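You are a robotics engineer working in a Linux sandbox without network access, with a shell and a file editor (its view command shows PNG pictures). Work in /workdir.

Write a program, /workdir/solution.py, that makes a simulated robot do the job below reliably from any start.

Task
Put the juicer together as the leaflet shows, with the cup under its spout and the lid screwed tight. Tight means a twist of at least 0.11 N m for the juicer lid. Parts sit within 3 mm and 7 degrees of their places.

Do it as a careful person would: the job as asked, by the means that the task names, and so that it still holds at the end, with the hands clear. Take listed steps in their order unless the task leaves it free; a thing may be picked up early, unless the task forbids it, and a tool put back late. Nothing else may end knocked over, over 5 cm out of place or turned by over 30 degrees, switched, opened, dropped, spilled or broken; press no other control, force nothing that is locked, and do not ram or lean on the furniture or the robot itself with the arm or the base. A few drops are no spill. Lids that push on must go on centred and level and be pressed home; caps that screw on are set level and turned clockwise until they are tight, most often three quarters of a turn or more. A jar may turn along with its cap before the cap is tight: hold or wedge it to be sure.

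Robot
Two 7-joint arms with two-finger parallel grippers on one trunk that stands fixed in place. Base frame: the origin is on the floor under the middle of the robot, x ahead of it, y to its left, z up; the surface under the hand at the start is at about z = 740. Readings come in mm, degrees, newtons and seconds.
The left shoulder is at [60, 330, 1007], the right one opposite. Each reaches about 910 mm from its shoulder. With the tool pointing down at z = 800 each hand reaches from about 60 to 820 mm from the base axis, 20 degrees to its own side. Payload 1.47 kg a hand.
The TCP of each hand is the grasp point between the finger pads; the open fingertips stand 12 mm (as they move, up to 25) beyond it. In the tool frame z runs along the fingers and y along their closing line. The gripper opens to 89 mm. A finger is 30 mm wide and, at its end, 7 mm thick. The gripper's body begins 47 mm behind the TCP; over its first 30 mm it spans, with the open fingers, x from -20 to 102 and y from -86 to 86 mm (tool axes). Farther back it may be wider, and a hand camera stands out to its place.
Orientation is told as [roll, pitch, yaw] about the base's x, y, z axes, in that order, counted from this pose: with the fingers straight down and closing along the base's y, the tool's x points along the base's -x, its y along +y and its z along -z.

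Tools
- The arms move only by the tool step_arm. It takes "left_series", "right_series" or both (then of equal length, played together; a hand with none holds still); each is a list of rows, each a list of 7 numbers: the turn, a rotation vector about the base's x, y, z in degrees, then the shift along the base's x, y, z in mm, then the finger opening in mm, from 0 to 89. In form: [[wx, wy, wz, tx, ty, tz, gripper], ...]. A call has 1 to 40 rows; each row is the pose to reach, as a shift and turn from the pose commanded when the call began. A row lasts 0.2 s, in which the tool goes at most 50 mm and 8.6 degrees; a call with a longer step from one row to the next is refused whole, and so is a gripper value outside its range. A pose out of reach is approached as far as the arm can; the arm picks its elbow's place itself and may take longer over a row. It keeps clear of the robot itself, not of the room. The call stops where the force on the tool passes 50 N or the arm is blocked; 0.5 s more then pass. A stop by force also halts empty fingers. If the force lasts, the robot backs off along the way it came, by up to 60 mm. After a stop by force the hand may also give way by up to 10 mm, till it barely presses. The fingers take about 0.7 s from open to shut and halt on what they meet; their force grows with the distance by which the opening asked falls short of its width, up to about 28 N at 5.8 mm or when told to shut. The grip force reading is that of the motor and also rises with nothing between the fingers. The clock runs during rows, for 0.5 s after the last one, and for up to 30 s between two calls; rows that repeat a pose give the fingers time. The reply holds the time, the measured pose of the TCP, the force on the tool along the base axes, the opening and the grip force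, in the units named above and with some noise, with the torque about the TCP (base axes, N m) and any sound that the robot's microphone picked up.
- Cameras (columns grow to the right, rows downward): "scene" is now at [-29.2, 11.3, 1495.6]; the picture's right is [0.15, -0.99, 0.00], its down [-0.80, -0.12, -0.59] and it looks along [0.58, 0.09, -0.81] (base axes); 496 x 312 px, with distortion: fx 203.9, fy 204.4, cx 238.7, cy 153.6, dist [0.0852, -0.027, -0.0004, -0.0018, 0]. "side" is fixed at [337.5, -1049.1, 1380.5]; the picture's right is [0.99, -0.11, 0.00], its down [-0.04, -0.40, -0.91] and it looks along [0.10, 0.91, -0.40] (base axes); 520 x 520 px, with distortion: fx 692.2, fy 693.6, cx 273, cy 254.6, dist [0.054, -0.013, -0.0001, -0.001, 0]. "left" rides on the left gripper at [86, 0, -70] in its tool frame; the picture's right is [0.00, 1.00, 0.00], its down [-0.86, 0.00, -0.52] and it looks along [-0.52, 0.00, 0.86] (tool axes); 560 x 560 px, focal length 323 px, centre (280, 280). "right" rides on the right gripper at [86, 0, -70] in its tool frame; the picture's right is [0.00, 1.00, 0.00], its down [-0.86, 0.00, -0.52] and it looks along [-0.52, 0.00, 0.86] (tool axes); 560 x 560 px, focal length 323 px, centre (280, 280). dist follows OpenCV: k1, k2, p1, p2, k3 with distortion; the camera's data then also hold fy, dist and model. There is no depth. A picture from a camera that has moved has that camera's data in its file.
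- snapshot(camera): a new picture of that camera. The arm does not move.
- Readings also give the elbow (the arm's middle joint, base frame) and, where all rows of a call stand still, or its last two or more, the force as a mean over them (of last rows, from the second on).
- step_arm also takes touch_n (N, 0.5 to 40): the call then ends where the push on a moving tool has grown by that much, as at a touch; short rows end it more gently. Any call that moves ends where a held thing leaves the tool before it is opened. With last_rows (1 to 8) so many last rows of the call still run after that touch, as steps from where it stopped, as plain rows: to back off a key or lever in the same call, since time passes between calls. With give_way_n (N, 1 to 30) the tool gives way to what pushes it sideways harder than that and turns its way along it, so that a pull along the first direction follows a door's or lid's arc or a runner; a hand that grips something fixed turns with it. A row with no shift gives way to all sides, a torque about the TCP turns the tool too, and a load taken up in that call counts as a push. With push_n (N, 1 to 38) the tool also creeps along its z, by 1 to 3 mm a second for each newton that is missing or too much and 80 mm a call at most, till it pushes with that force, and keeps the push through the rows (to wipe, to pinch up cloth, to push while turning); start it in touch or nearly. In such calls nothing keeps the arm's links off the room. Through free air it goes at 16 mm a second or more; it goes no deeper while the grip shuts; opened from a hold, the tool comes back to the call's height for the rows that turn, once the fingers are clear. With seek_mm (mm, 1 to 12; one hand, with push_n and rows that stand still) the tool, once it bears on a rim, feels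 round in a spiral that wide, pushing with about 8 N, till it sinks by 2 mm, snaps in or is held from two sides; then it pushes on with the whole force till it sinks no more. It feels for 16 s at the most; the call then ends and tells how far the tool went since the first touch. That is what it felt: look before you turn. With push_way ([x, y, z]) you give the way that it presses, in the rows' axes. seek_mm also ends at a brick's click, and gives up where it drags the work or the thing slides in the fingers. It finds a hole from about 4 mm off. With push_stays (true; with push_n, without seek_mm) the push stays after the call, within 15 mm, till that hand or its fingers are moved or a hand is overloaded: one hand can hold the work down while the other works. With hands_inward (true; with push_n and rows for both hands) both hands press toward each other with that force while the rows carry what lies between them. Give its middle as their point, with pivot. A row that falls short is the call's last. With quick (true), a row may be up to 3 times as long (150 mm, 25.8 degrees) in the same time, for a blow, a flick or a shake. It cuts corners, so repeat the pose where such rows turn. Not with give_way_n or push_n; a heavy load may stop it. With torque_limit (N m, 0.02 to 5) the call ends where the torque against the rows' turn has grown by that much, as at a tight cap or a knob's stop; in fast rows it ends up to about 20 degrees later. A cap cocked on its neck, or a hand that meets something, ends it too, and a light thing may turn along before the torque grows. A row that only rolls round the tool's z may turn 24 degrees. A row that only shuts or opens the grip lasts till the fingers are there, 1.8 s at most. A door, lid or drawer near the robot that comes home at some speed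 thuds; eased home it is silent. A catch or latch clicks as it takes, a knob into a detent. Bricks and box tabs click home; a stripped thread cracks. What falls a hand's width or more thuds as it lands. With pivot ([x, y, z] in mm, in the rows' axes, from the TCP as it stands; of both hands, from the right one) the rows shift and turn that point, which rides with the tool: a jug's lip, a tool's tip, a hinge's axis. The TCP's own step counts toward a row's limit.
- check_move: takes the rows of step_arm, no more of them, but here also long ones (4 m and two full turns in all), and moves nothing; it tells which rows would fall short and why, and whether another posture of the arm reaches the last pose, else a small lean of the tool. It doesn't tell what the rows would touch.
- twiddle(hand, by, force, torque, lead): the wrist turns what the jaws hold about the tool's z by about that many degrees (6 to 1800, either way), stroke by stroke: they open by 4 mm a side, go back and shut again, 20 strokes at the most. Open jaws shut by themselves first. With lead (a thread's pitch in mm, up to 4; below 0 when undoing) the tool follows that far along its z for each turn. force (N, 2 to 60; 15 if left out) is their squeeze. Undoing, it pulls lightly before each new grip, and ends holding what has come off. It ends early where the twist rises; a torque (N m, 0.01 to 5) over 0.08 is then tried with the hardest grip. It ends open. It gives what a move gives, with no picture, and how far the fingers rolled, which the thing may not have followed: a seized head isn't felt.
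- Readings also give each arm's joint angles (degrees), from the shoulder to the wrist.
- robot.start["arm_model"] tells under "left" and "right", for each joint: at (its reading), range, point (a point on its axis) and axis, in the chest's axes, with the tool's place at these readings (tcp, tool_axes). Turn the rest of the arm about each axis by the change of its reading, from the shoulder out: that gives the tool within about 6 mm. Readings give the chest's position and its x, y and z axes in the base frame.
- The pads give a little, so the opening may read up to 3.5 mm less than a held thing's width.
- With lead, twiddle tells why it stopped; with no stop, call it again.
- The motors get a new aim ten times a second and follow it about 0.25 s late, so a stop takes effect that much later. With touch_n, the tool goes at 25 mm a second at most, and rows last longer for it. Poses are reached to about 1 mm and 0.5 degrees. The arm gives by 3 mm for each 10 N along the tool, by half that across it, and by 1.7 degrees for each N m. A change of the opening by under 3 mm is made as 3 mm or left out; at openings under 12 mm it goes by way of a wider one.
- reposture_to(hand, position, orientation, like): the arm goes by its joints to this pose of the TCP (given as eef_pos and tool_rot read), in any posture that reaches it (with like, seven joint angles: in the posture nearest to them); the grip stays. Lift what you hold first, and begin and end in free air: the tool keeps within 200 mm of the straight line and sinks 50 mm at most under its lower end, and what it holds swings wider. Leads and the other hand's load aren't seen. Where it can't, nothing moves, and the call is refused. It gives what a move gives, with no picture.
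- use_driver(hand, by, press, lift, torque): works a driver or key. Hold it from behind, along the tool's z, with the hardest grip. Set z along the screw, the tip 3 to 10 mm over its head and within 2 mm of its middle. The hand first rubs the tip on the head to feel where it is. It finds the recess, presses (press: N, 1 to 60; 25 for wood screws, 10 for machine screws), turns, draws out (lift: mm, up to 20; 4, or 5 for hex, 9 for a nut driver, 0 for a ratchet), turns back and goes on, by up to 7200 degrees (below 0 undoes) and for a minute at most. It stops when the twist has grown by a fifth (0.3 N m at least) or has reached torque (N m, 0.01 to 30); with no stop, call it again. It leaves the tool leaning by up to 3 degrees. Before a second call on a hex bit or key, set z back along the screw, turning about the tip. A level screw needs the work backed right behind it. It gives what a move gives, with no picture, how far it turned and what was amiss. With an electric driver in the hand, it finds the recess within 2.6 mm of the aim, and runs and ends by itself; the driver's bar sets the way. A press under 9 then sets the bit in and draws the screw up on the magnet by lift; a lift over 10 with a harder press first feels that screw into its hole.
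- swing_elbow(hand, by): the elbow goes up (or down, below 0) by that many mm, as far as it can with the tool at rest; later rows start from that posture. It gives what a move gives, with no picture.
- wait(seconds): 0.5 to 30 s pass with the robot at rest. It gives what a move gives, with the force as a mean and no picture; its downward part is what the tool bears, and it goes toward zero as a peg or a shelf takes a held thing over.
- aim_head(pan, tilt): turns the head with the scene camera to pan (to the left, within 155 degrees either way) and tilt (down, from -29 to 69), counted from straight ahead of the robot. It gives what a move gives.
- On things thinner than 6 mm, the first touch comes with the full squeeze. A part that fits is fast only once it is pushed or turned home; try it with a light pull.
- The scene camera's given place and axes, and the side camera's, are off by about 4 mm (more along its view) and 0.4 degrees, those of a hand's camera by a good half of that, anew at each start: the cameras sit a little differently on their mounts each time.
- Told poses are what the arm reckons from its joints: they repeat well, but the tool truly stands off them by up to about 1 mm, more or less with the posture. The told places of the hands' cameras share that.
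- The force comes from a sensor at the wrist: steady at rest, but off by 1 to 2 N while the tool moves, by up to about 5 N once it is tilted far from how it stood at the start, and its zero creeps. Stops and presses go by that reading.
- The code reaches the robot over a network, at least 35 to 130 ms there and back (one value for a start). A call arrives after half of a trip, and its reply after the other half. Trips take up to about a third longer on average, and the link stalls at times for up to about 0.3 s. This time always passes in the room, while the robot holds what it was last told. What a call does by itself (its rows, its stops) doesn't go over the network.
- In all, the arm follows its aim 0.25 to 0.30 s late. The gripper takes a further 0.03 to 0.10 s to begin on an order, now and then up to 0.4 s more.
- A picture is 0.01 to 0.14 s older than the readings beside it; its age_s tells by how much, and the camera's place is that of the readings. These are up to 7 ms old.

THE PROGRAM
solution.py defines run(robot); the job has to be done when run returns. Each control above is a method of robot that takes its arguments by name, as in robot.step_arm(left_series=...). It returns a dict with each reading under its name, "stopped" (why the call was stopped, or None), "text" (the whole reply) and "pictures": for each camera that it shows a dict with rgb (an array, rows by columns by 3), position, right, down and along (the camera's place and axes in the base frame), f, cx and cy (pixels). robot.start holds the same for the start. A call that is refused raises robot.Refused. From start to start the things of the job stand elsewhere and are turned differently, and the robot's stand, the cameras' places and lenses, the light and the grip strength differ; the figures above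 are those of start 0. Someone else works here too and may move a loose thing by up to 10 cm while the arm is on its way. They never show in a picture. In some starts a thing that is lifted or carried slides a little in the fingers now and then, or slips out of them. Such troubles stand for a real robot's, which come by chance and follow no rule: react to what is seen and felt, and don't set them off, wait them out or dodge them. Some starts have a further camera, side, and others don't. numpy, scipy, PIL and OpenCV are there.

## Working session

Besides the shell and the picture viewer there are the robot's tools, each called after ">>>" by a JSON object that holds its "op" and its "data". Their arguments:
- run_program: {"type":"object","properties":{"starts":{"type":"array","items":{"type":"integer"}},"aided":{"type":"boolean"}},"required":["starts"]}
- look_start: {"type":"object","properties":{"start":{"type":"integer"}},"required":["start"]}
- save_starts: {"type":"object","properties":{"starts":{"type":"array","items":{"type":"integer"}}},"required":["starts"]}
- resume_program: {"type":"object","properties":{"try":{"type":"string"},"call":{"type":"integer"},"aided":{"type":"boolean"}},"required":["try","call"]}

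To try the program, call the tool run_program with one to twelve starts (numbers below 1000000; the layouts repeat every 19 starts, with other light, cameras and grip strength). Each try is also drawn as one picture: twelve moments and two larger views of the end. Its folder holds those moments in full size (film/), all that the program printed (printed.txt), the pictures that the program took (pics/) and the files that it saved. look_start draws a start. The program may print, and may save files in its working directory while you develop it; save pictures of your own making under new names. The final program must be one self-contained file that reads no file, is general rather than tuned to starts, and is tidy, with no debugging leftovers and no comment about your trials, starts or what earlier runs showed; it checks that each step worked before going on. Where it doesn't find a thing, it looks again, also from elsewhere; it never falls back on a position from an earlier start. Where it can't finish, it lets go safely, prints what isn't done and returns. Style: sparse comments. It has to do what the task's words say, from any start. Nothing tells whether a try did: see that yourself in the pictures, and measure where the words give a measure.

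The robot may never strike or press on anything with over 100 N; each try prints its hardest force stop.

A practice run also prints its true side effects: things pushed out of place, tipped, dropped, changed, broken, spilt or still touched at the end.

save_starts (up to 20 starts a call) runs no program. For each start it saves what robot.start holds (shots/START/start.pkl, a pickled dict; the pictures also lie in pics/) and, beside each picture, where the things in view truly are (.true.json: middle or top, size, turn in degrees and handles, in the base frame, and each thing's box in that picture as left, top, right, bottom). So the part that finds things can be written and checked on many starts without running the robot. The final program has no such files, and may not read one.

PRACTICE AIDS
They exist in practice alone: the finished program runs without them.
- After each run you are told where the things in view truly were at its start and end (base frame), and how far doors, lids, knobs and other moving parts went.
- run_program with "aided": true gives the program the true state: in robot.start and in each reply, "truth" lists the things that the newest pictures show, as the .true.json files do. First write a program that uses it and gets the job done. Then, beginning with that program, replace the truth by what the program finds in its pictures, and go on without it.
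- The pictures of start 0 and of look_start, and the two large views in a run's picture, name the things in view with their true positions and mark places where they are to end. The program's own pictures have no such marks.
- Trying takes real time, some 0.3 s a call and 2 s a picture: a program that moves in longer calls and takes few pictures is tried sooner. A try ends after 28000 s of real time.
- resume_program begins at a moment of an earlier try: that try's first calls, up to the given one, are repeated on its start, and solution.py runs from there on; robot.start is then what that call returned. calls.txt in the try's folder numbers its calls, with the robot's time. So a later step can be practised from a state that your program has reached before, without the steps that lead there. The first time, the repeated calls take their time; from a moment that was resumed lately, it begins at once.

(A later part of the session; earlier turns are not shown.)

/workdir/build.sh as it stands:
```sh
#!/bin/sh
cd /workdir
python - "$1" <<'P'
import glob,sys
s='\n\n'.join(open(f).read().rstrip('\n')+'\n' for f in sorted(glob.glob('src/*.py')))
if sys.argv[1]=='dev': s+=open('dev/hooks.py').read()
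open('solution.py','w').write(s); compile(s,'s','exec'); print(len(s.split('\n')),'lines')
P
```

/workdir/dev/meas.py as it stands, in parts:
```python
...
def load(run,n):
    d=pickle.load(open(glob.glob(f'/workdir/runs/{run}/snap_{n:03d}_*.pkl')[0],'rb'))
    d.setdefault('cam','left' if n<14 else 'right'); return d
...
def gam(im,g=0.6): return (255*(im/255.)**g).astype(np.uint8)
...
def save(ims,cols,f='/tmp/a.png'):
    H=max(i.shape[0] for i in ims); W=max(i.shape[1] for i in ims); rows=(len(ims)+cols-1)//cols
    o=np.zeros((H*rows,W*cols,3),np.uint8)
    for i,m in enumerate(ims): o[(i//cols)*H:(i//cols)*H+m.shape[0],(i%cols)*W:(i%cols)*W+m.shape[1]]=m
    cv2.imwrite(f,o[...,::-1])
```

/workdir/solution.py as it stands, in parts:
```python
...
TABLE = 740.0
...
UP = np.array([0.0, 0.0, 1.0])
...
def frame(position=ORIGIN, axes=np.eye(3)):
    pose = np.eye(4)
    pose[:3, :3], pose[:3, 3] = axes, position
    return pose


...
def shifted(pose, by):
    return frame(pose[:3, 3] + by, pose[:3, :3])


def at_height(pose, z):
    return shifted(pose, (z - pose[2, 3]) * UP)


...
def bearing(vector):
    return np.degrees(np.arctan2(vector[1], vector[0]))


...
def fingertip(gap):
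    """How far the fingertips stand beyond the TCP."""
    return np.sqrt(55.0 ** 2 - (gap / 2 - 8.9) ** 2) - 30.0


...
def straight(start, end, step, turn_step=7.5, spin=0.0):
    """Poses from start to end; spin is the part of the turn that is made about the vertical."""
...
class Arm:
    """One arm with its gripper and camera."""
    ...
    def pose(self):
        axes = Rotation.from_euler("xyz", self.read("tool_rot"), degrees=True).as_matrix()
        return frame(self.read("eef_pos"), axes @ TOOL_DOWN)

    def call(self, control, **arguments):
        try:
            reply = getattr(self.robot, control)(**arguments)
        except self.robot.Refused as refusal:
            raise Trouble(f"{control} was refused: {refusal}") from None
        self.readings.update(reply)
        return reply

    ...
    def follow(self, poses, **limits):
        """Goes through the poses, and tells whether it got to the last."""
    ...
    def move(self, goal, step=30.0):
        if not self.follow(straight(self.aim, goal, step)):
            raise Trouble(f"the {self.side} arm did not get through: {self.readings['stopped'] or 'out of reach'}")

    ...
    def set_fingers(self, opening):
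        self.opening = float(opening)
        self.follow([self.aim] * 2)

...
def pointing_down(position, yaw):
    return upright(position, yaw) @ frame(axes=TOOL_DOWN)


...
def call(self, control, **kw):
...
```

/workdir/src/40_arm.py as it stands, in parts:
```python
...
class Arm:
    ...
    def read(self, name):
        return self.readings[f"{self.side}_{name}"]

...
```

```bash
cd /workdir && ls -lt dev | head -40; ls runs; cat runs/012_start0/calls.txt | tail -12 | cut -c1-220
```

```text
total 48
-rw-r--r-- 1 agent agent  5028 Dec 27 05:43 hooks.py
-rw-r--r-- 1 agent agent  2225 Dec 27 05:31 lib.py
-rw-r--r-- 1 agent agent 19721 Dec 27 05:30 mounts.pkl
-rw-r--r-- 1 agent agent  2164 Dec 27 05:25 meas.py
-rw-r--r-- 1 agent agent  2260 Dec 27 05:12 base.py
-rw-r--r-- 1 agent agent  2593 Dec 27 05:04 fitc.py
-rw-r--r-- 1 agent agent   420 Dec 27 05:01 mont.py
002_start15
003_start15
004_start15
005_start15
006_start15
009_start15
010_start15
011_start15
012_start0
012_start1
012_start2
012_start3
012_start4
012_start5
96 167.7 s step_arm
97 172.4 s step_arm
98 174.8 s step_arm
99 177.1 s step_arm
100 178.2 s wait
101 178.3 s snapshot
102 179.6 s step_arm
103 181.9 s step_arm
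104 183.1 s step_arm
105 184.8 s step_arm
106 185.9 s wait
107 186.0 s snapshot
```

```bash
cd /workdir && for r in runs/00*; do echo "== $r"; grep -i -n "sieve" $r/printed.txt | head -24 | cut -c1-200; done | tail -80
```

```text
== runs/002_start15
1:[{'name': 'juicer motor', 'centre': [491.0, 9.0, 816.0], 'size': [218.0, 136.0, 152.0], 'yaw': 102.0, 'tilt': 0, 'foot_top_z': [740.0, 892.0]}, {'name': 'juice cup', 'centre': [563.0, -327.0, 782.0]
== runs/003_start15
== runs/004_start15
14:sieve want [ 621.4 -196.   896.8] got [622.6, -197.4, 898.5] [-0.1, 19.9, -0.1] None
20:sieve want [ 588.9 -213.8  913.2] got [377.4, -261.9, 996.5] [0.0, 12.4, 90.0] None
== runs/005_start15
31:   truth {'name': 'juicer sieve', 'centre': [567.0, -197.0, 774.0], 'yaw': -81.0, 'tilt': 0, 'foot_top_z': [740.0, 808.0]}
33:   truth {'name': 'juicer sieve', 'centre': [554.0, -232.0, 774.0], 'yaw': -81.0, 'tilt': 0, 'foot_top_z': [740.0, 808.0]}
== runs/006_start15
== runs/009_start15
39:       juicer sieve [574.0, -196.0, 777.0] -82.0 1 [743.0, 812.0]
41:       juicer sieve [574.0, -196.0, 1008.0] -82.0 1 [973.0, 1043.0]
43:       juicer sieve [500.0, -31.0, 994.0] -82.0 1 [959.0, 1028.0]
45:       juicer sieve [500.0, -30.0, 899.0] -82.0 0 [865.0, 933.0]
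48:       juicer sieve [500.0, -31.0, 899.0] -81.0 0 [865.0, 933.0]
50:       juicer sieve [500.0, -31.0, 899.0] -81.0 0 [865.0, 933.0]
114:       juicer sieve [500.0, -32.0, 899.0] -82.0 0 [865.0, 933.0]
```

```bash
cd /workdir && sed -n 20,52p runs/009_start15/printed.txt | cut -c1-240; cat runs/009_start15/solution.py | tail -70; grep -A8 "PICK sieve" runs/011_start15/log.txt | cut -c1-240
```

```text
       juicer bowl [495.0, -7.0, 902.0] 101.0 0 [860.0, 944.0]
rel t 45.9 [496.1, 22.5, 951.0] [0.0, 0.0, 3.9] F [-0.3, 0.0, -0.1] T [0.0, -0.05, 0.0] gap 24.8 gf 0.1 []
       juicer bowl [495.0, -7.0, 902.0] 101.0 0 [860.0, 944.0]
done t 47.0 [495.9, 23.0, 1020.0] [0.0, -0.1, 3.9] F [-0.1, -0.1, 0.0] T [0.02, -0.02, 0.0] gap 24.8 gf 0.0 ['taken']
       juicer bowl [495.0, -7.0, 902.0] 101.0 0 [860.0, 944.0]
grip t 53.8 [309.6, -22.1, 805.2] [0.0, 0.2, 10.3] F [0.0, -0.3, -0.3] T [0.04, 0.0, 0.0] gap 80.0 gf 0.1 []
       wiper cage [308.0, -22.0, 772.0] -161.0 3 [741.0, 803.0]
lift t 56.4 [309.2, -21.5, 1040.1] [0.0, 0.2, 10.3] F [-0.5, 0.2, 0.0] T [-0.02, -0.09, -0.01] gap 80.0 gf 0.1 []
       wiper cage [308.0, -22.0, 1007.0] -161.0 3 [976.0, 1038.0]
over t 59.4 [499.2, -30.9, 1014.3] [0.0, 0.1, 10.1] F [-0.2, -0.1, -0.4] T [0.03, -0.04, -0.01] gap 80.0 gf 0.0 []
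       wiper cage [498.0, -31.0, 981.0] -161.0 3 [951.0, 1012.0]
set t 64.6 [499.5, -31.6, 925.5] [-0.2, 0.0, 10.1] F [-0.6, -0.2, 3.8] T [0.04, -0.05, -0.02] gap 80.9 gf 0.1 []
       wiper cage [500.0, -31.0, 893.0] -161.0 0 [865.0, 921.0]
SHORT left [499.5 -31.6 925.5] [498.9 -30.3 922.9] [-0.1, 0.0, 10.0] None
rel t 66.0 [498.9, -30.3, 922.9] [-0.1, 0.0, 10.0] F [-0.1, 0.0, -0.1] T [0.01, -0.01, -0.01] gap 58.4 gf 0.1 []
       wiper cage [500.0, -30.0, 893.0] -161.0 0 [865.0, 921.0]
done t 67.6 [499.0, -30.8, 1039.7] [-0.1, 0.0, 10.1] F [-0.4, 0.4, -0.4] T [-0.05, -0.05, -0.01] gap 58.4 gf 0.1 ['taken']
       wiper cage [500.0, -30.0, 893.0] -161.0 0 [865.0, 921.0]
grip t 77.9 [574.1, -196.6, 818.1] [-0.2, 0.0, 0.2] F [0.3, -0.1, -0.9] T [0.02, 0.04, 0.0] gap 72.0 gf 0.0 []
       juicer sieve [574.0, -196.0, 777.0] -82.0 1 [743.0, 812.0]
lift t 80.5 [573.9, -196.5, 1048.7] [-0.2, 0.1, 0.1] F [0.1, 0.0, -1.2] T [0.0, 0.0, -0.01] gap 72.0 gf 0.0 []
       juicer sieve [574.0, -196.0, 1008.0] -82.0 1 [973.0, 1043.0]
over t 83.3 [499.9, -31.9, 1034.5] [-0.2, -0.1, 0.1] F [0.2, 0.1, -0.9] T [0.0, 0.03, -0.01] gap 72.0 gf 0.1 []
       juicer sieve [500.0, -31.0, 994.0] -82.0 1 [959.0, 1028.0]
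set t 88.9 [500.0, -31.3, 939.5] [-0.2, -0.1, 0.1] F [0.8, -0.5, 3.5] T [0.04, 0.06, -0.02] gap 72.8 gf 0.1 []
       juicer sieve [500.0, -30.0, 899.0] -82.0 0 [865.0, 933.0]
SHORT right [500.  -31.3 939.5] [499.7 -32.1 936.3] [-0.2, -0.1, 0.1] None
rel t 90.4 [499.7, -32.1, 936.3] [-0.2, -0.1, 0.1] F [0.2, 0.1, -0.2] T [-0.01, 0.05, -0.01] gap 50.1 gf 0.1 []
       juicer sieve [500.0, -31.0, 899.0] -81.0 0 [865.0, 933.0]
done t 91.9 [499.3, -31.4, 1050.4] [-0.2, -0.1, 0.2] F [0.1, 0.1, -0.1] T [-0.01, 0.01, -0.02] gap 50.1 gf 0.2 ['taken']
       juicer sieve [500.0, -31.0, 899.0] -81.0 0 [865.0, 933.0]
grip t 102.0 [272.7, 227.3, 828.2] [0.0, 0.3, 10.0] F [0.1, 0.2, 0.1] T [-0.03, 0.03, -0.02] gap 16.0 gf 28.2 []
       juicer auger [274.0, 227.0, 778.0] -175.0 0 [740.0, 816.0]
    def __init__(s,robot):
        s.r=robot; s.last=robot.start; s.grip={h:89.0 if robot.start[h+'_finger_gap']>86 else 0.0 for h in('left','right')}; s.n=0
        s.truth={}; s.upd(robot.start); s.cmd={h:s.pose(h) for h in s.grip}
    def upd(s,rep):
        s.last={**s.last,**rep}
        for t in rep.get('truth') or []: s.truth[t['name']]=t
        return rep
    def pose(s,h): return np.array(s.last[h+'_eef_pos'],float), rpy(*s.last[h+'_tool_rot'])
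    def go(s,h,p=None,R=None,g=None,v=40,w=8,hold=0,**kw):
        p0,Ra=s.cmd[h]
        p=p0 if p is None else np.array(p,float); R=Ra if R is None else R
        if g is not None: s.grip[h]=g
        rv=Rot.from_matrix(R@Ra.T).as_rotvec(degrees=True); d=p-p0
        n=int(max(1,np.ceil(np.linalg.norm(d)/v),np.ceil(np.linalg.norm(rv)/w)))
        n=min(n,40-hold)
        rows=[[*(rv*(i+1)/n),*(d*(i+1)/n),s.grip[h]] for i in range(n)]
        rows+=[rows[-1]]*hold
        rows=[[float(x) for x in r] for r in rows]
        rep=s.upd(s.r.step_arm(**{h+'_series':rows[:40]},**kw))
        q,Q=s.pose(h)
        s.cmd[h]=(q,Q) if rep['stopped'] or np.linalg.norm(q-p)>2.5 or 'push_n' in kw else (p,R)
        if np.linalg.norm(q-p)>2.5 and not kw: print('SHORT',h,p.round(1),q,s.last[h+'_tool_rot'],rep['stopped'])
        return rep
    def snap(s,c,tag=''):
        rep=s.upd(s.r.snapshot(camera=c)); pic=rep['pictures'][c]
        s.n+=1
        pickle.dump(dict(pic=pic,cam=c,truth=s.truth,rep={k:v for k,v in s.last.items() if k!="pictures"}),open(f'snap_{s.n:03d}_{tag}.pkl','wb'))
        return pic
    def say(s,h,tag='',*names):
        L=s.last; print(tag,'t',L['time_s'],L[h+'_eef_pos'],L[h+'_tool_rot'],'F',L[h+'_force'],'T',L[h+'_torque'],'gap',L[h+'_finger_gap'],'gf',L[h+'_gripper_force'],[l[:150] for l in L['text'].split('\n') if not l.startswith(('left','right','chest','head','time'))])
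        for n in names: print('      ',n,*[v for k,v in s.truth[n].items() if k not in('box','size','name')])
def run(robot):
    D=Dev(robot); Z=np.array([0,0,1.])
    def c(n,z): return np.array([*D.truth[n]['centre'][:2],z])
    my=D.truth['juicer motor']['yaw']; m=c('juicer motor',0)-41*uv(my)
    def cycle(h,n,p,yaw,g0,g1,q,yaw2,g2,top,zfree):
        R=rpy(0,0,yaw); R2=rpy(0,0,yaw2)
        D.go(h,[p[0],p[1],max(top,D.cmd[h][0][2])],R,g=89)
        D.go(h,p+70*Z); D.snap(h,'pre_'+n)
        D.go(h,p+40*Z,g=g0,hold=1)
        D.go(h,p,v=15); D.go(h,g=g1,hold=2); D.say(h,'grip',n)
        D.go(h,[p[0],p[1],top],v=25); D.say(h,'lift',n); D.snap(h,'held_'+n)
        D.go(h,[q[0],q[1],top],R2,v=30)
        D.go(h,[q[0],q[1],zfree],v=15); D.say(h,'over',n); D.snap(h,'over_'+n)
        D.go(h,q-6*Z,v=4,touch_n=5); D.say(h,'set',n); D.snap(h,'set_'+n)
        if n=='juicer lid':
            D.go(h,push_n=6,hold=4); D.say(h,'push',n)
            for i in range(3):
                D.upd(robot.twiddle(hand=h,by=360,force=30,torque=0.2,lead=3)); D.say(h,'tw',n,'juicer bowl','juicer motor'); print(D.last['text'][-400:])
                if 'twist' in D.last['text']: break
            D.cmd[h]=D.pose(h)
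        D.go(h,g=g2,hold=1); D.say(h,'rel',n)
        D.go(h,D.cmd[h][0]*[1,1,0]+top*Z,v=25); D.snap(h,'after_'+n); D.say(h,'done',n)
    D.go('left',[330,380,1080])
    cycle('right','juice cup',c('juice cup',820),-40,85,0,m+110*uv(my)+830*Z,my-180,75,1000,850)
    D.go('right',[350,-330,1080],rpy(0,0,0))
    by=D.truth['juicer bowl']['yaw']; b=c('juicer bowl',831)-24*uv(by)
    y1=30; y2=y1+my-by
    cycle('left','juicer bowl',b+54.5*uv(y1+90),y1,30,0,m+951*Z+54.5*uv(y2+90),y2,25,1020,992)
    cycle('left','wiper cage',c('wiper cage',805),10,58,80,m+929*Z,10,58,1040,1015)
    D.go('left',[330,380,1080])
    cycle('right','juicer sieve',c('juicer sieve',819),0,50,72,m+943*Z,0,50,1050,1035)
    D.go('right',[350,-330,1080],rpy(0,0,0))
    cycle('left','juicer auger',c('juicer auger',828),10,45,0,m+955*Z,10,35,1060,1040)
    D.go('left',[330,380,1080])
    cycle('right','juicer lid',c('juicer lid',818),0,80,0,m+1008*Z,0,75,1060,1035)
    cycle('right','food pusher',c('food pusher',843),0,50,0,m+1045*Z,0,45,1135,1130)
    D.go('right',[350,-330,1135],rpy(0,0,0))
    D.snap('scene')
    for n in D.truth: D.say('right','',n) if 'juic' in n else 0grep: runs/011_start15/log.txt: No such file or directory
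```

```bash
cd /workdir && cat dev/meas.py; python - <<'E'
exec(open('dev/lib.py').read())
import pickle
ims=[]
for r,n in (('012_start0',17),('012_start0',18),('012_start2',19)):
    d=pickle.load(open(glob.glob(f'runs/{r}/snap_{n:03d}*')[0],'rb'))
    ims.append(meas.gam(np.asarray(d['pic']['rgb']),.65)[::-1,::-1])
meas.save(np.hstack(ims)) if False else cv2.imwrite('/tmp/a.png',np.hstack(ims)[...,::-1])
E
```

```text
import numpy as np, cv2, pickle, glob
def load(run,n):
    d=pickle.load(open(glob.glob(f'/workdir/runs/{run}/snap_{n:03d}_*.pkl')[0],'rb'))
    d.setdefault('cam','left' if n<14 else 'right'); return d
def proj(p,P):
    d=P-p['position']; z=d@p['along']
    return np.stack([p['cx']+p['f']*(d@p['right'])/z,p['cy']+p['f']*(d@p['down'])/z],-1)
def vplane(p,c,z0,z1,w,k=6):
    """picture mapped on the vertical plane through the axis"""
    d=np.array([c[0],c[1],0])-p['position']*[1,1,0]; d/=np.linalg.norm(d); u=np.array([d[1],-d[0],0])
    a=np.arange(-w,w,1/k); z=np.arange(z1,z0,-1/k)
    P=np.array([c[0],c[1],0])+a[None,:,None]*u+z[:,None,None]*np.array([0,0,1.])
    uv=proj(p,P).astype(np.float32)
    return cv2.remap(p['rgb'],uv[...,0],uv[...,1],cv2.INTER_CUBIC)
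def hplane(p,c,z,w,k=6):
    a=np.arange(w,-w,-1/k)
    X,Y=np.meshgrid(a+c[0],a+c[1],indexing='ij')
    uv=proj(p,np.stack([X,Y,X*0+z],-1)).astype(np.float32)
    return cv2.remap(p['rgb'],uv[...,0],uv[...,1],cv2.INTER_CUBIC)
def gam(im,g=0.6): return (255*(im/255.)**g).astype(np.uint8)
def crop(p,c,circles,w=70,z=790,size=640,g=0.7,pts=()):
    q=proj(p,np.array([c[0],c[1],z])); d=(np.array([c[0],c[1],z])-p['position'])@p['along']; h=w*p['f']/d; k=size/2/h
    M=np.array([[k,0,size/2-k*q[0]],[0,k,size/2-k*q[1]]])
    im=gam(cv2.warpAffine(p['rgb'],M,(size,size),flags=cv2.INTER_CUBIC),g).copy()
    t=np.linspace(0,2*np.pi,48,endpoint=False)
    for ci in circles:
        r,zz=ci[:2]; cc=ci[2] if len(ci)>2 else c
        uv=proj(p,np.stack([cc[0]+r*np.cos(t),cc[1]+r*np.sin(t),t*0+zz],-1))@M[:,:2].T+M[:,2]
        for a in uv: cv2.circle(im,(int(a[0]*16),int(a[1]*16)),20,(0,255,255),-1,cv2.LINE_AA,4)
    for P in pts:
        a=proj(p,np.array(P))@M[:,:2].T+M[:,2]; cv2.circle(im,(int(a[0]*16),int(a[1]*16)),30,(255,0,255),-1,cv2.LINE_AA,4)
    return im[::-1,::-1]
def save(ims,cols,f='/tmp/a.png'):
    H=max(i.shape[0] for i in ims); W=max(i.shape[1] for i in ims); rows=(len(ims)+cols-1)//cols
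    o=np.zeros((H*rows,W*cols,3),np.uint8)
    for i,m in enumerate(ims): o[(i//cols)*H:(i//cols)*H+m.shape[0],(i%cols)*W:(i%cols)*W+m.shape[1]]=m
    cv2.imwrite(f,o[...,::-1])
```

View /tmp/a.png

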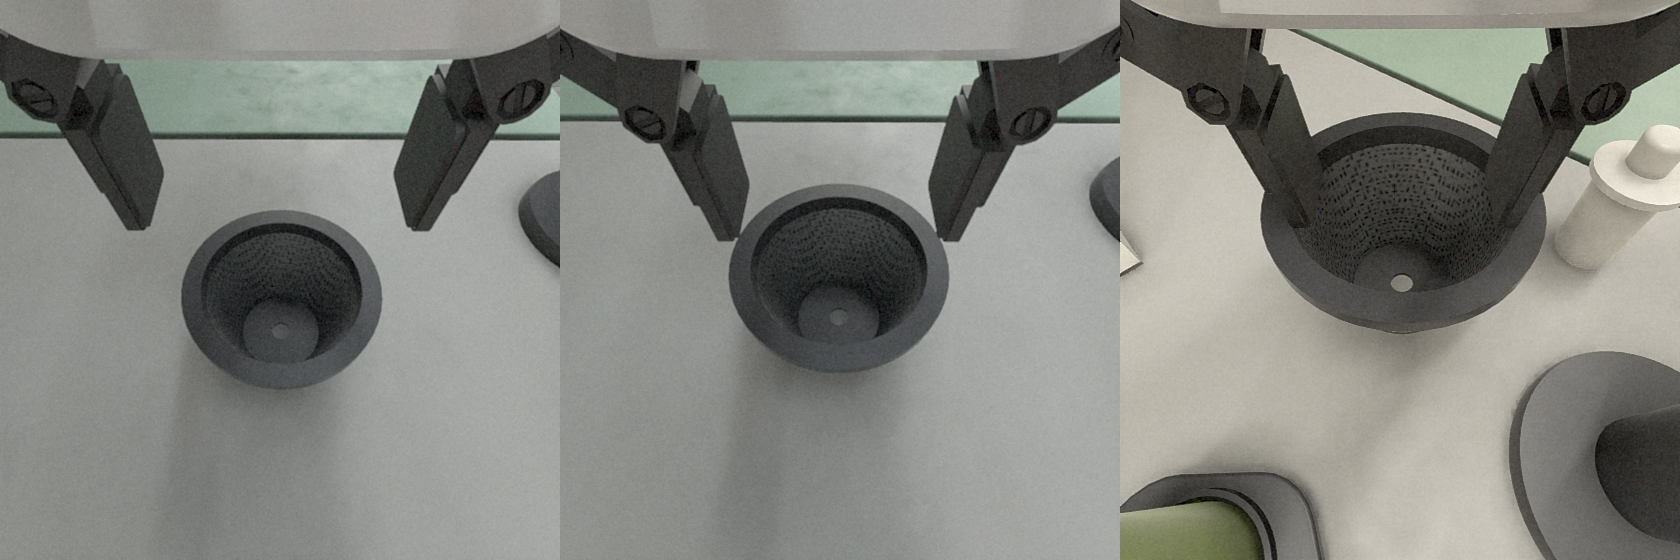

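```bash
cd /workdir && cat > dev/exp.sh <<'E'
#!/bin/sh
# exp.sh file : src + experiment
cd /workdir && ./build.sh final >/dev/null && cat "$1" >> solution.py
E
chmod +x dev/exp.sh; cat > /tmp/e1.py <<'E'

def run(robot):
    np.set_printoptions(suppress=True, precision=1)
    readings = {"stopped": None, **robot.start}
    arm = Arm(robot, "right", readings)
    def tr():
        return [t for t in readings['truth'] if t['name']=='juicer sieve'][0]
    def st(): t=tr(); return f"{t['foot_top_z'][0]:.0f}/{t['tilt']}"
    R = arm.pose[:3,:3]
    R = pointing_down((0,0,0), bearing(R[:,0])+180)[:3,:3]
    for tips in (62, 60, 58, 55, 51):
        for gap in (68, 72, 75, 78):
            arm.call('snapshot', camera='right')
            c = np.array(tr()['centre'], float)
            tool = frame((c[0], c[1], TABLE + tips + fingertip(gap)), R)
            arm.opening = 50
            arm.move(shifted(tool, 25*UP), 15); arm.move(tool, 8)
            arm.set_fingers(gap); a = st(); g = arm.read('finger_gap'); F0=arm.read('force'); gf=arm.read('gripper_force')
            ok = arm.follow(straight(arm.aim, shifted(tool, 15*UP), 8)); b = st(); s=readings['stopped']
            out=[]
            if tr()['foot_top_z'][0] > 748:
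                down = tr()['foot_top_z'][0]-740
                base = shifted(arm.aim, -down*UP)
                for d in (1,3,5):
                    arm.follow(straight(arm.aim, shifted(base, -d*UP), 6)); out.append(arm.read('force')[2])
            print('tips',tips,'gap',gap,'read',g,'gf',gf,'F',F0,'z@grip',a,'z@lift',b,'push',out,s and s[:50])
            arm.set_fingers(50)
            arm.move(at_height(tool, 850), 15)
E
dev/exp.sh /tmp/e1.py
```

```text
(no output)
```

>>> {"op": "resume_program", "data": {"try": "012_start0", "call": 101, "aided": true}}

```text
start 0: the program crashed; ended at 196 s after 17 calls; force stops 0; side effects: none; picture: runs/013_start0/film.png
truly, at the start (base frame, mm): juicer motor middle [583.0, 166.0, 816.0], turned 15.0 degrees; juice cup middle [530.0, -259.0, 782.0], turned -52.0 degrees; juicer bowl middle [576.0, 374.0, 782.0], turned -98.0 degrees; wiper cage middle [389.0, 101.0, 768.0], turned -178.0 degrees; juicer sieve middle [640.0, -125.0, 774.0], turned -145.0 degrees; juicer auger middle [363.0, 249.0, 778.0], turned 169.0 degrees; food pusher middle [384.0, -33.0, 786.0], turned -19.0 degrees; juicer lid middle [373.0, -218.0, 783.0], turned -33.0 degrees
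truly, at the end (base frame, mm): juicer motor middle [583.0, 166.0, 816.0], turned 15.0 degrees; juice cup middle [650.0, 185.0, 794.0], turned -126.0 degrees; juicer bowl middle [567.0, 162.0, 902.0], turned 14.0 degrees; wiper cage middle [544.0, 157.0, 893.0], turned -163.0 degrees; juicer sieve middle [643.0, -123.0, 774.0], turned -143.0 degrees; juicer auger middle [363.0, 249.0, 778.0], turned 169.0 degrees; food pusher middle [384.0, -33.0, 786.0], turned -19.0 degrees; juicer lid middle [373.0, -218.0, 783.0], turned -33.0 degrees; carrying handle middle [395.0, 685.0, 830.0], turned -90.0 degrees; juicer leaflet middle [890.0, 163.0, 873.0], turned -83.0 degrees; lolly stick middle [445.0, 685.0, 809.0], turned -90.0 degrees; lolly stick middle [505.0, 685.0, 809.0], turned -90.0 degrees; lolly stick middle [565.0, 685.0, 809.0], turned -90.0 degrees
tips 62 gap 68 read 68.4 gf 0.0 F [0.3, 0.1, 0.0] z@grip 740/0 z@lift 740/0 push [] None
tips 62 gap 72 read 72.8 gf 0.1 F [0.4, 0.1, 0.1] z@grip 740/0 z@lift 751/0 push [-0.3, 2.7, 2.8] None
Traceback (most recent call last):
  File "solution.py", line 1101, in run
    arm.move(at_height(tool, 850), 15)
    ~~~~~~~~^^^^^^^^^^^^^^^^^^^^^^^^^^
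  File "solution.py", line 617, in move
    raise Trouble(f"the {self.side} arm did not get through: {self.readings['stopped'] or 'out of reach'}")
<run_path>.Trouble: the right arm did not get through: out of reach
```

```bash
cd /workdir && tail -5 runs/013_start0/calls.txt | cut -c1-200; python - <<'E'
s=open('/tmp/e1.py').read()
s=s.replace("            arm.move(at_height(tool, 850), 15)","            if not arm.follow(straight(arm.aim, at_height(tool, 850), 15)): print('SHORT', arm.pose[:3,3], at_height(tool,850)[:3,3], readings['text'])")
s=s.replace("            arm.move(shifted(tool, 25*UP), 15); arm.move(tool, 8)","            arm.follow(straight(arm.aim, shifted(tool, 25*UP), 15)); arm.follow(straight(arm.aim, tool, 8)); e=(arm.pose-tool)[:3,3]")
s=s.replace("'read',g,","'e',e,'read',g,")
open('/tmp/e1.py','w').write(s)
E
dev/exp.sh /tmp/e1.py
```

```text
114 191.8 s step_arm
115 192.7 s step_arm
116 193.5 s step_arm
117 195.0 s step_arm
118 196.0 s step_arm
```

>>> {"op": "resume_program", "data": {"try": "012_start0", "call": 101, "aided": true}}

```text
start 0: the program ran to its end; ended at 398 s after 194 calls; force stops 0; side effects: none; picture: runs/014_start0/film.png
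truly, at the start (base frame, mm): juicer motor middle [583.0, 166.0, 816.0], turned 15.0 degrees; juice cup middle [530.0, -259.0, 782.0], turned -52.0 degrees; juicer bowl middle [576.0, 374.0, 782.0], turned -98.0 degrees; wiper cage middle [389.0, 101.0, 768.0], turned -178.0 degrees; juicer sieve middle [640.0, -125.0, 774.0], turned -145.0 degrees; juicer auger middle [363.0, 249.0, 778.0], turned 169.0 degrees; food pusher middle [384.0, -33.0, 786.0], turned -19.0 degrees; juicer lid middle [373.0, -218.0, 783.0], turned -33.0 degrees
truly, at the end (base frame, mm): juicer motor middle [583.0, 166.0, 816.0], turned 15.0 degrees; juice cup middle [650.0, 185.0, 794.0], turned -126.0 degrees; juicer bowl middle [567.0, 162.0, 902.0], turned 14.0 degrees; wiper cage middle [544.0, 157.0, 893.0], turned -163.0 degrees; juicer sieve middle [598.0, -111.0, 774.0], turned -155.0 degrees; juicer auger middle [363.0, 249.0, 778.0], turned 169.0 degrees; food pusher middle [384.0, -33.0, 786.0], turned -19.0 degrees; juicer lid middle [373.0, -218.0, 783.0], turned -33.0 degrees; carrying handle middle [395.0, 685.0, 830.0], turned -90.0 degrees; lolly stick middle [445.0, 685.0, 809.0], turned -90.0 degrees; juicer leaflet middle [890.0, 163.0, 873.0], turned -83.0 degrees; lolly stick middle [505.0, 685.0, 809.0], turned -90.0 degrees; lolly stick middle [565.0, 685.0, 809.0], turned -90.0 degrees
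_gripper_force: 0.1
right_joint angles: [14.4, 36.2, 6.4, 86.9, -4.0, 58.2, -68.1]
right_elbow: [267.2, -270.9, 1212.1]
right joints allow a turn about the tool's z of: [270.0, -130.0]
chest position: [0.1, 0.0, 1007.1]
chest axes: [[1.0, 0.0, -0.0001], [0.0, 1.0, 0.0], [0.0001, 0.0, 1.0]]
head pan, tilt: [8.8, 54.2]
tips 62 gap 75 e [ 0.3  0.3 -0.2] read 76.0 gf 0.1 F [-0.1, 0.1, 0.1] z@grip 740/0 z@lift 740/0 push [] None
tips 62 gap 78 e [0.8 0.6 0.8] read 78.8 gf 0.0 F [0.1, -0.1, -0.8] z@grip 743/3 z@lift 758/3 push [-0.6, -0.3, -0.7] None
tips 60 gap 68 e [0.2 0.5 0.1] read 67.6 gf 0.1 F [0.3, -0.3, -0.9] z@grip 739/1 z@lift 754/1 push [-0.7, 1.6, 4.4] None
tips 60 gap 72 e [0.1 0.2 0.3] read 72.8 gf 0.0 F [0.1, 0.1, -0.7] z@grip 741/2 z@lift 756/2 push [-0.6, 0.2, -0.6] None
tips 60 gap 75 e [ 0.3  0.3 -0.3] read 75.2 gf 0.0 F [0.3, 0.0, -0.6] z@grip 742/3 z@lift 757/3 push [-0.7, 0.6, 2.0] None
tips 60 gap 78 e [0.  0.5 0.2] read 78.4 gf 0.0 F [0.2, -0.1, -0.6] z@grip 743/3 z@lift 758/3 push [-0.7, -0.1, 1.2] None
tips 58 gap 68 e [0.1 0.1 0.5] read 67.6 gf 0.1 F [0.1, 0.1, -0.6] z@grip 740/2 z@lift 755/2 push [-0.9, 1.1, 3.3] None
tips 58 gap 72 e [-0.1  0.7  0. ] read 72.0 gf 0.1 F [0.2, 0.1, -0.5] z@grip 741/2 z@lift 756/2 push [-0.5, 1.1, 2.1] None
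tips 58 gap 75 e [-0.2 -0.7 -1.4] read 75.2 gf 0.1 F [0.2, 0.0, -0.7] z@grip 741/3 z@lift 758/3 push [-0.5, 0.6, 3.0] None
tips 58 gap 78 e [-0.2  0.1 -0.8] read 75.2 gf 0.0 F [0.4, -0.2, 0.1] z@grip 738/2 z@lift 752/2 push [-0.6, -0.3, 2.2] None
tips 55 gap 68 e [0.1 0.3 0.5] read 67.6 gf 0.1 F [0.2, 0.0, -0.5] z@grip 742/1 z@lift 756/1 push [-0.6, 2.1, 5.7] None
tips 55 gap 72 e [-0.2  0.3 -0.7] read 71.6 gf 0.1 F [0.2, -0.1, -0.6] z@grip 740/3 z@lift 755/3 push [-0.6, -0.7, 2.5] None
tips 55 gap 75 e [-0.2 -0.5  0.4] read 74.8 gf 0.0 F [0.2, 0.0, -0.6] z@grip 744/1 z@lift 759/1 push [-0.6, 2.9, 1.3] None
tips 55 gap 78 e [ 0.1  0.4 -0. ] read 78.0 gf 0.0 F [0.4, -0.3, -0.4] z@grip 740/2 z@lift 754/1 push [0.1, 2.6, -0.7] None
tips 51 gap 68 e [-0.4  0.1  0.4] read 66.8 gf 0.0 F [0.0, -0.2, -0.5] z@grip 743/3 z@lift 758/3 push [-0.5, 0.8, 3.0] None
tips 51 gap 72 e [-0.6  0.5 -0.2] read 68.0 gf 0.1 F [0.0, -0.1, -0.7] z@grip 743/6 z@lift 759/6 push [-0.5, -0.6, 1.7] None
tips 51 gap 75 e [0.4 0.6 0.4] read 74.8 gf 0.0 F [0.0, 0.0, -0.1] z@grip 737/4 z@lift 751/4 push [-0.6, -0.6, 2.2] None
tips 51 gap 78 e [ 0.3 -0.4  0.9] read 78.4 gf 0.0 F [0.1, -0.1, -0.6] z@grip 740/3 z@lift 744/1 push [] None
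```

```bash
cd /workdir && grep -v "^left\|^chest\|^head" runs/014_start0/printed.txt | head -30 | cut -c1-250
```

```text
tips 62 gap 68 e [0.8 0.4 0.3] read 67.6 gf 0.0 F [0.2, -0.1, -0.2] z@grip 740/0 z@lift 752/0 push [-0.1, 2.6, 3.5] None
SHORT [ 639.6 -126.5  844.7] [ 640. -125.  850.] time_s: 189.0
right_eef_pos: [639.6, -126.5, 844.7]
right_tool_rot: [0.1, 0.0, -90.2]
right_force: [0.3, 0.0, -0.2]
right_torque: [0.0, 0.05, 0.01]
right_finger_gap: 50.4
right_gripper_force: 0.1
right_joint angles: [14.7, 34.9, 5.8, 89.1, -4.0, 56.1, -68.0]
right_elbow: [262.1, -271.0, 1217.2]
right joints allow a turn about the tool's z of: [270.0, -130.0]
tips 62 gap 72 e [ 0.8  0.5 -0.2] read 73.2 gf 0.1 F [0.4, 0.3, 0.5] z@grip 740/0 z@lift 752/0 push [0.9, 2.8, 4.3] None
SHORT [ 640.3 -124.8  842.9] [ 644. -124.  850.] time_s: 199.8
right_eef_pos: [640.3, -124.8, 842.9]
right_tool_rot: [-1.2, 0.0, -90.1]
right_force: [0.0, -0.4, -0.1]
right_torque: [0.05, 0.02, 0.0]
right_finger_gap: 50.0
right_gripper_force: 0.1
right_joint angles: [14.4, 36.2, 6.4, 86.9, -4.0, 58.2, -68.1]
right_elbow: [267.2, -270.9, 1212.1]
right joints allow a turn about the tool's z of: [270.0, -130.0]
tips 62 gap 75 e [ 0.3  0.3 -0.2] read 76.0 gf 0.1 F [-0.1, 0.1, 0.1] z@grip 740/0 z@lift 740/0 push [] None
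tips 62 gap 78 e [0.8 0.6 0.8] read 78.8 gf 0.0 F [0.1, -0.1, -0.8] z@grip 743/3 z@lift 758/3 push [-0.6, -0.3, -0.7] None
tips 60 gap 68 e [0.2 0.5 0.1] read 67.6 gf 0.1 F [0.3, -0.3, -0.9] z@grip 739/1 z@lift 754/1 push [-0.7, 1.6, 4.4] None
tips 60 gap 72 e [0.1 0.2 0.3] read 72.8 gf 0.0 F [0.1, 0.1, -0.7] z@grip 741/2 z@lift 756/2 push [-0.6, 0.2, -0.6] None
tips 60 gap 75 e [ 0.3  0.3 -0.3] read 75.2 gf 0.0 F [0.3, 0.0, -0.6] z@grip 742/3 z@lift 757/3 push [-0.7, 0.6, 2.0] None
tips 60 gap 78 e [0.  0.5 0.2] read 78.4 gf 0.0 F [0.2, -0.1, -0.6] z@grip 743/3 z@lift 758/3 push [-0.7, -0.1, 1.2] None
tips 58 gap 68 e [0.1 0.1 0.5] read 67.6 gf 0.1 F [0.1, 0.1, -0.6] z@grip 740/2 z@lift 755/2 push [-0.9, 1.1, 3.3] None
tips 58 gap 72 e [-0.1  0.7  0. ] read 72.0 gf 0.1 F [0.2, 0.1, -0.5] z@grip 741/2 z@lift 756/2 push [-0.5, 1.1, 2.1] None
```

```bash
cd /workdir && cat > /tmp/e2.py <<'E'

def run(robot):
    np.set_printoptions(suppress=True, precision=1)
    readings = {"stopped": None, **robot.start}
    arm = Arm(robot, "right", readings)
    def tr():
        return [t for t in readings['truth'] if t['name']=='juicer sieve'][0]
    def st(): t=tr(); return f"{t['foot_top_z'][0]:.0f}/{t['tilt']}"
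    c0=Arm.call
    def call(self, control, **kw):
        r=c0(self, control, **kw)
        rows=kw.get('right_series')
        print('   ', control, rows and (len(rows), rows[-1][3:]), 'aim', self.aim[:3,3], 'pose', self.pose[:3,3], self.read('force'), st(), r['time_s'], r['stopped'], [l[:150] for l in r['text'].split('\n') if not l.startswith(('left','right','chest','head','time'))])
        return r
    Arm.call=call
    R = arm.pose[:3,:3]
    R = pointing_down((0,0,0), bearing(R[:,0])+180)[:3,:3]
    for tips in (62,):
        for gap in (68, 72):
            arm.call('snapshot', camera='right')
            c = np.array(tr()['centre'], float)
            tool = frame((c[0], c[1], TABLE + tips + fingertip(gap)), R)
            arm.opening = 50
            arm.follow(straight(arm.aim, shifted(tool, 25*UP), 15)); arm.follow(straight(arm.aim, tool, 8)); e=(arm.pose-tool)[:3,3]
            arm.set_fingers(gap)
            ok = arm.follow(straight(arm.aim, shifted(tool, 15*UP), 8))
            if tr()['foot_top_z'][0] > 748:
                down = tr()['foot_top_z'][0]-740
                base = shifted(arm.aim, -down*UP)
                for d in (1,3,5):
                    arm.follow(straight(arm.aim, shifted(base, -d*UP), 6))
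            arm.set_fingers(50)
            if not arm.follow(straight(arm.aim, at_height(tool, 850), 15)): print('SHORT'); arm.call('wait', seconds=1)
E
dev/exp.sh /tmp/e2.py
```

```text
(no output)
```

>>> {"op": "resume_program", "data": {"try": "012_start0", "call": 101, "aided": true}}

```text
start 0: the program crashed; ended at 179 s after 1 calls; force stops 0; side effects: none; picture: runs/015_start0/film.png
truly, at the start (base frame, mm): juicer motor middle [583.0, 166.0, 816.0], turned 15.0 degrees; juice cup middle [530.0, -259.0, 782.0], turned -52.0 degrees; juicer bowl middle [576.0, 374.0, 782.0], turned -98.0 degrees; wiper cage middle [389.0, 101.0, 768.0], turned -178.0 degrees; juicer sieve middle [640.0, -125.0, 774.0], turned -145.0 degrees; juicer auger middle [363.0, 249.0, 778.0], turned 169.0 degrees; food pusher middle [384.0, -33.0, 786.0], turned -19.0 degrees; juicer lid middle [373.0, -218.0, 783.0], turned -33.0 degrees
truly, at the end (base frame, mm): juicer motor middle [583.0, 166.0, 816.0], turned 15.0 degrees; juice cup middle [650.0, 185.0, 794.0], turned -126.0 degrees; juicer bowl middle [567.0, 162.0, 902.0], turned 14.0 degrees; wiper cage middle [544.0, 157.0, 893.0], turned -163.0 degrees; juicer sieve middle [640.0, -125.0, 774.0], turned -145.0 degrees; juicer auger middle [363.0, 249.0, 778.0], turned 169.0 degrees; food pusher middle [384.0, -33.0, 786.0], turned -19.0 degrees; juicer lid middle [373.0, -218.0, 783.0], turned -33.0 degrees; carrying handle middle [395.0, 685.0, 830.0], turned -90.0 degrees; juicer leaflet middle [890.0, 163.0, 873.0], turned -83.0 degrees; lolly stick middle [445.0, 685.0, 809.0], turned -90.0 degrees; lolly stick middle [505.0, 685.0, 809.0], turned -90.0 degrees; lolly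 stick middle [565.0, 685.0, 809.0], turned -90.0 degrees
Traceback (most recent call last):
  File "solution.py", line 1093, in run
    arm.call('snapshot', camera='right')
    ~~~~~~~~^^^^^^^^^^^^^^^^^^^^^^^^^^^^
  File "solution.py", line 1086, in call
    print('   ', control, rows and (len(rows), rows[-1][3:]), 'aim', self.aim[:3,3], 'pose', self.pose[:3,3], self.read('force'), st(), r['time_s'], r['stopped'], [l[:150] for l in r['text'].split('\n') if not l.startswith(('left','right','chest','head','time'))])
                                                                                                                                        ~^^^^^^^^^^
KeyError: 'time_s'
```

```bash
cd /workdir && sed -i "s/r\['time_s'\], r\['stopped'\]/readings['time_s'], readings['stopped']/" /tmp/e2.py && dev/exp.sh /tmp/e2.py
```

```text
(no output)
```

>>> {"op": "resume_program", "data": {"try": "012_start0", "call": 101, "aided": true}}

```text
start 0: the program ran to its end; ended at 204 s after 22 calls; force stops 0; side effects: none; picture: runs/016_start0/film.png
truly, at the start (base frame, mm): juicer motor middle [583.0, 166.0, 816.0], turned 15.0 degrees; juice cup middle [530.0, -259.0, 782.0], turned -52.0 degrees; juicer bowl middle [576.0, 374.0, 782.0], turned -98.0 degrees; wiper cage middle [389.0, 101.0, 768.0], turned -178.0 degrees; juicer sieve middle [640.0, -125.0, 774.0], turned -145.0 degrees; juicer auger middle [363.0, 249.0, 778.0], turned 169.0 degrees; food pusher middle [384.0, -33.0, 786.0], turned -19.0 degrees; juicer lid middle [373.0, -218.0, 783.0], turned -33.0 degrees
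truly, at the end (base frame, mm): juicer motor middle [583.0, 166.0, 816.0], turned 15.0 degrees; juice cup middle [650.0, 185.0, 794.0], turned -126.0 degrees; juicer bowl middle [567.0, 162.0, 902.0], turned 14.0 degrees; wiper cage middle [544.0, 157.0, 893.0], turned -163.0 degrees; juicer sieve middle [648.0, -123.0, 774.0], turned -144.0 degrees; juicer auger middle [363.0, 249.0, 778.0], turned 169.0 degrees; food pusher middle [384.0, -33.0, 786.0], turned -19.0 degrees; juicer lid middle [373.0, -218.0, 783.0], turned -33.0 degrees; carrying handle middle [395.0, 685.0, 830.0], turned -90.0 degrees; juicer leaflet middle [890.0, 163.0, 873.0], turned -83.0 degrees; lolly stick middle [445.0, 685.0, 809.0], turned -90.0 degrees; lolly stick middle [505.0, 685.0, 809.0], turned -90.0 degrees; lolly stick middle [565.0, 685.0, 809.0], turned -90.0 degrees
40/0 181.2 None []
    step_arm (2, [0.0, 0.0, 0.0, 68.0]) aim [ 640.  -125.   820.9] pose [ 640.5 -124.6  820.9] [0.2, -0.1, -0.2] 740/0 182.4 None []
    step_arm (2, [0.0, 0.0, 15.0, 68.0]) aim [ 640.  -125.   820.9] pose [ 639.8 -124.8  836.3] [0.2, -0.1, -1.0] 752/0 183.5 None []
    step_arm (3, [0.0, 0.0, -13.0, 68.0]) aim [ 640.  -125.   835.9] pose [ 640.2 -124.7  823.3] [0.3, -0.1, -0.1] 740/0 184.8 None []
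    step_arm (1, [0.0, 0.0, -2.0, 68.0]) aim [ 640.  -125.   822.9] pose [ 640.8 -124.6  822.6] [0.1, -0.3, 2.6] 740/0 185.6 None []
    step_arm (1, [-0.8, -0.4, -3.661, 68.0]) aim [ 640.8 -124.6  822.6] pose [ 640.5 -124.6  819.9] [0.4, -0.1, 3.5] 740/0 186.5 None []
    step_arm (2, [0.0, 0.0, 0.0, 50.0]) aim [ 640.  -125.   818.9] pose [ 639.6 -124.1  822.5] [-1.6, 0.0, 8.2] 739/1 187.9 None []
    step_arm (2, [0.4, -0.9, 27.5, 50.0]) aim [ 639.6 -124.1  822.5] pose [ 639.6 -126.5  844.7] [0.3, 0.0, -0.2] 740/0 189.0 None []
SHORT
    wait None aim [ 639.6 -126.5  844.7] pose [ 639.8 -126.4  844.9] [0.3, -0.1, -0.1] 740/0 190.6 None []
    snapshot None aim [ 639.6 -126.5  844.7] pose [ 639.8 -126.4  844.9] [0.3, -0.1, -0.1] 740/0 190.6 None ['taken']
    step_arm (1, [4.4, 2.5, 0.16, 50.0]) aim [ 639.6 -126.5  844.7] pose [ 644.8 -123.5  845.3] [0.1, 0.0, 0.0] 740/0 191.6 None []
    step_arm (4, [0.0, 0.0, -25.0, 50.0]) aim [ 644.  -124.   844.9] pose [ 644.2 -123.2  819.8] [0.2, 0.0, 0.1] 740/0 193.0 None []
    step_arm (2, [0.0, 0.0, 0.0, 72.0]) aim [ 644.  -124.   819.9] pose [ 644.2 -123.1  819.8] [0.2, 0.0, 0.0] 740/0 194.5 None []
    step_arm (2, [0.0, 0.0, 15.0, 72.0]) aim [ 644.  -124.   819.9] pose [ 644.4 -123.3  834.8] [0.4, -0.2, -1.3] 752/0 195.5 None []
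    step_arm (3, [0.0, 0.0, -13.0, 72.0]) aim [ 644.  -124.   834.9] pose [ 644.4 -123.1  822. ] [0.2, 0.1, 0.0] 740/0 196.8 None []
    step_arm (1, [0.0, 0.0, -2.0, 72.0]) aim [ 644.  -124.   821.9] pose [ 644.8 -123.1  821.6] [-0.1, -0.3, 2.6] 740/0 197.6 None []
    step_arm (1, [-0.8, -0.9, -3.74, 72.0]) aim [ 644.8 -123.1  821.6] pose [ 645.2 -123.7  819.5] [0.0, 0.6, 6.9] 740/0 199.3 None []
    step_arm (2, [0.0, 0.0, 0.0, 50.0]) aim [ 645.2 -123.7  819.5] pose [ 643.8 -123.7  822.8] [-2.1, 0.0, 9.7] 739/1 201.1 None []
    step_arm (2, [0.2, -0.3, 27.2, 50.0]) aim [ 643.8 -123.7  822.8] pose [ 643.7 -125.2  843. ] [0.0, -0.3, -0.2] 740/0 202.2 None []
SHORT
    wait None aim [ 643.7 -125.2  843. ] pose [ 643.9 -124.9  843.4] [0.1, -0.2, -0.2] 740/0 203.8 None []
```

```bash
cd /workdir && cat > /tmp/e3.py <<'E'

def run(robot):
    np.set_printoptions(suppress=True, precision=1)
    readings = {"stopped": None, **robot.start}
    arm = Arm(robot, "right", readings)
    def tr():
        return [t for t in readings['truth'] if t['name']=='juicer sieve'][0]
    def st(): t=tr(); return f"{arm.pose[2,3]-t['centre'][2]:.0f}/{t['tilt']}"
    R = arm.pose[:3,:3]
    R = pointing_down((0,0,0), bearing(R[:,0])+180)[:3,:3]
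    for tips, gap in ((57,62),(57,66),(57,70),(54,60),(54,64),(54,68),(50,58),(50,62),(50,66),(50,70),(45,60),(45,66)):
        for off in ((1,1),(-1,-1)):
            arm.call('snapshot', camera='right')
            c = np.array(tr()['centre'], float)
            tool = frame((c[0]+off[0], c[1]+off[1], TABLE + tips + fingertip(gap)), R)
            arm.opening = 40
            arm.follow(straight(arm.aim, shifted(tool, 35*UP), 15)); arm.follow(straight(arm.aim, tool, 8)); e=(arm.pose-tool)[:3,3]; z0=st()
            arm.set_fingers(gap); a=st(); F=arm.read('force')
            arm.follow(straight(arm.aim, shifted(tool, 25*UP), 10)); b=st()
            out=''
            if tr()['foot_top_z'][0] > 752:
                rows=[[0,0,0,0,0,z,gap] for z in (100,100,0,0,100,100,0,0)]+[[0,0,0,x,y,0,gap] for x,y in ((0,0),(60,0),(60,0),(0,0),(0,0),(0,-60),(0,-60),(0,0),(0,0))]
                arm.call('step_arm', right_series=rows, quick=True); out=st()
                if tr()['foot_top_z'][0] < 745: print('LOST', tr()); 
                else: arm.follow(straight(arm.aim, shifted(arm.aim, (742-tr()['foot_top_z'][0])*UP), 6))
            print('tips',tips,'gap',gap,'e',e,'before',z0,'grip',a,F,'lift',b,'shaken',out, end=' ')
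            arm.set_fingers(40); print('rel', arm.read('force'), tr()['tilt'])
            arm.follow(straight(arm.aim, at_height(tool, 850), 15))
            if tr()['tilt']>20: return
E
dev/exp.sh /tmp/e3.py
```

```text
(no output)
```

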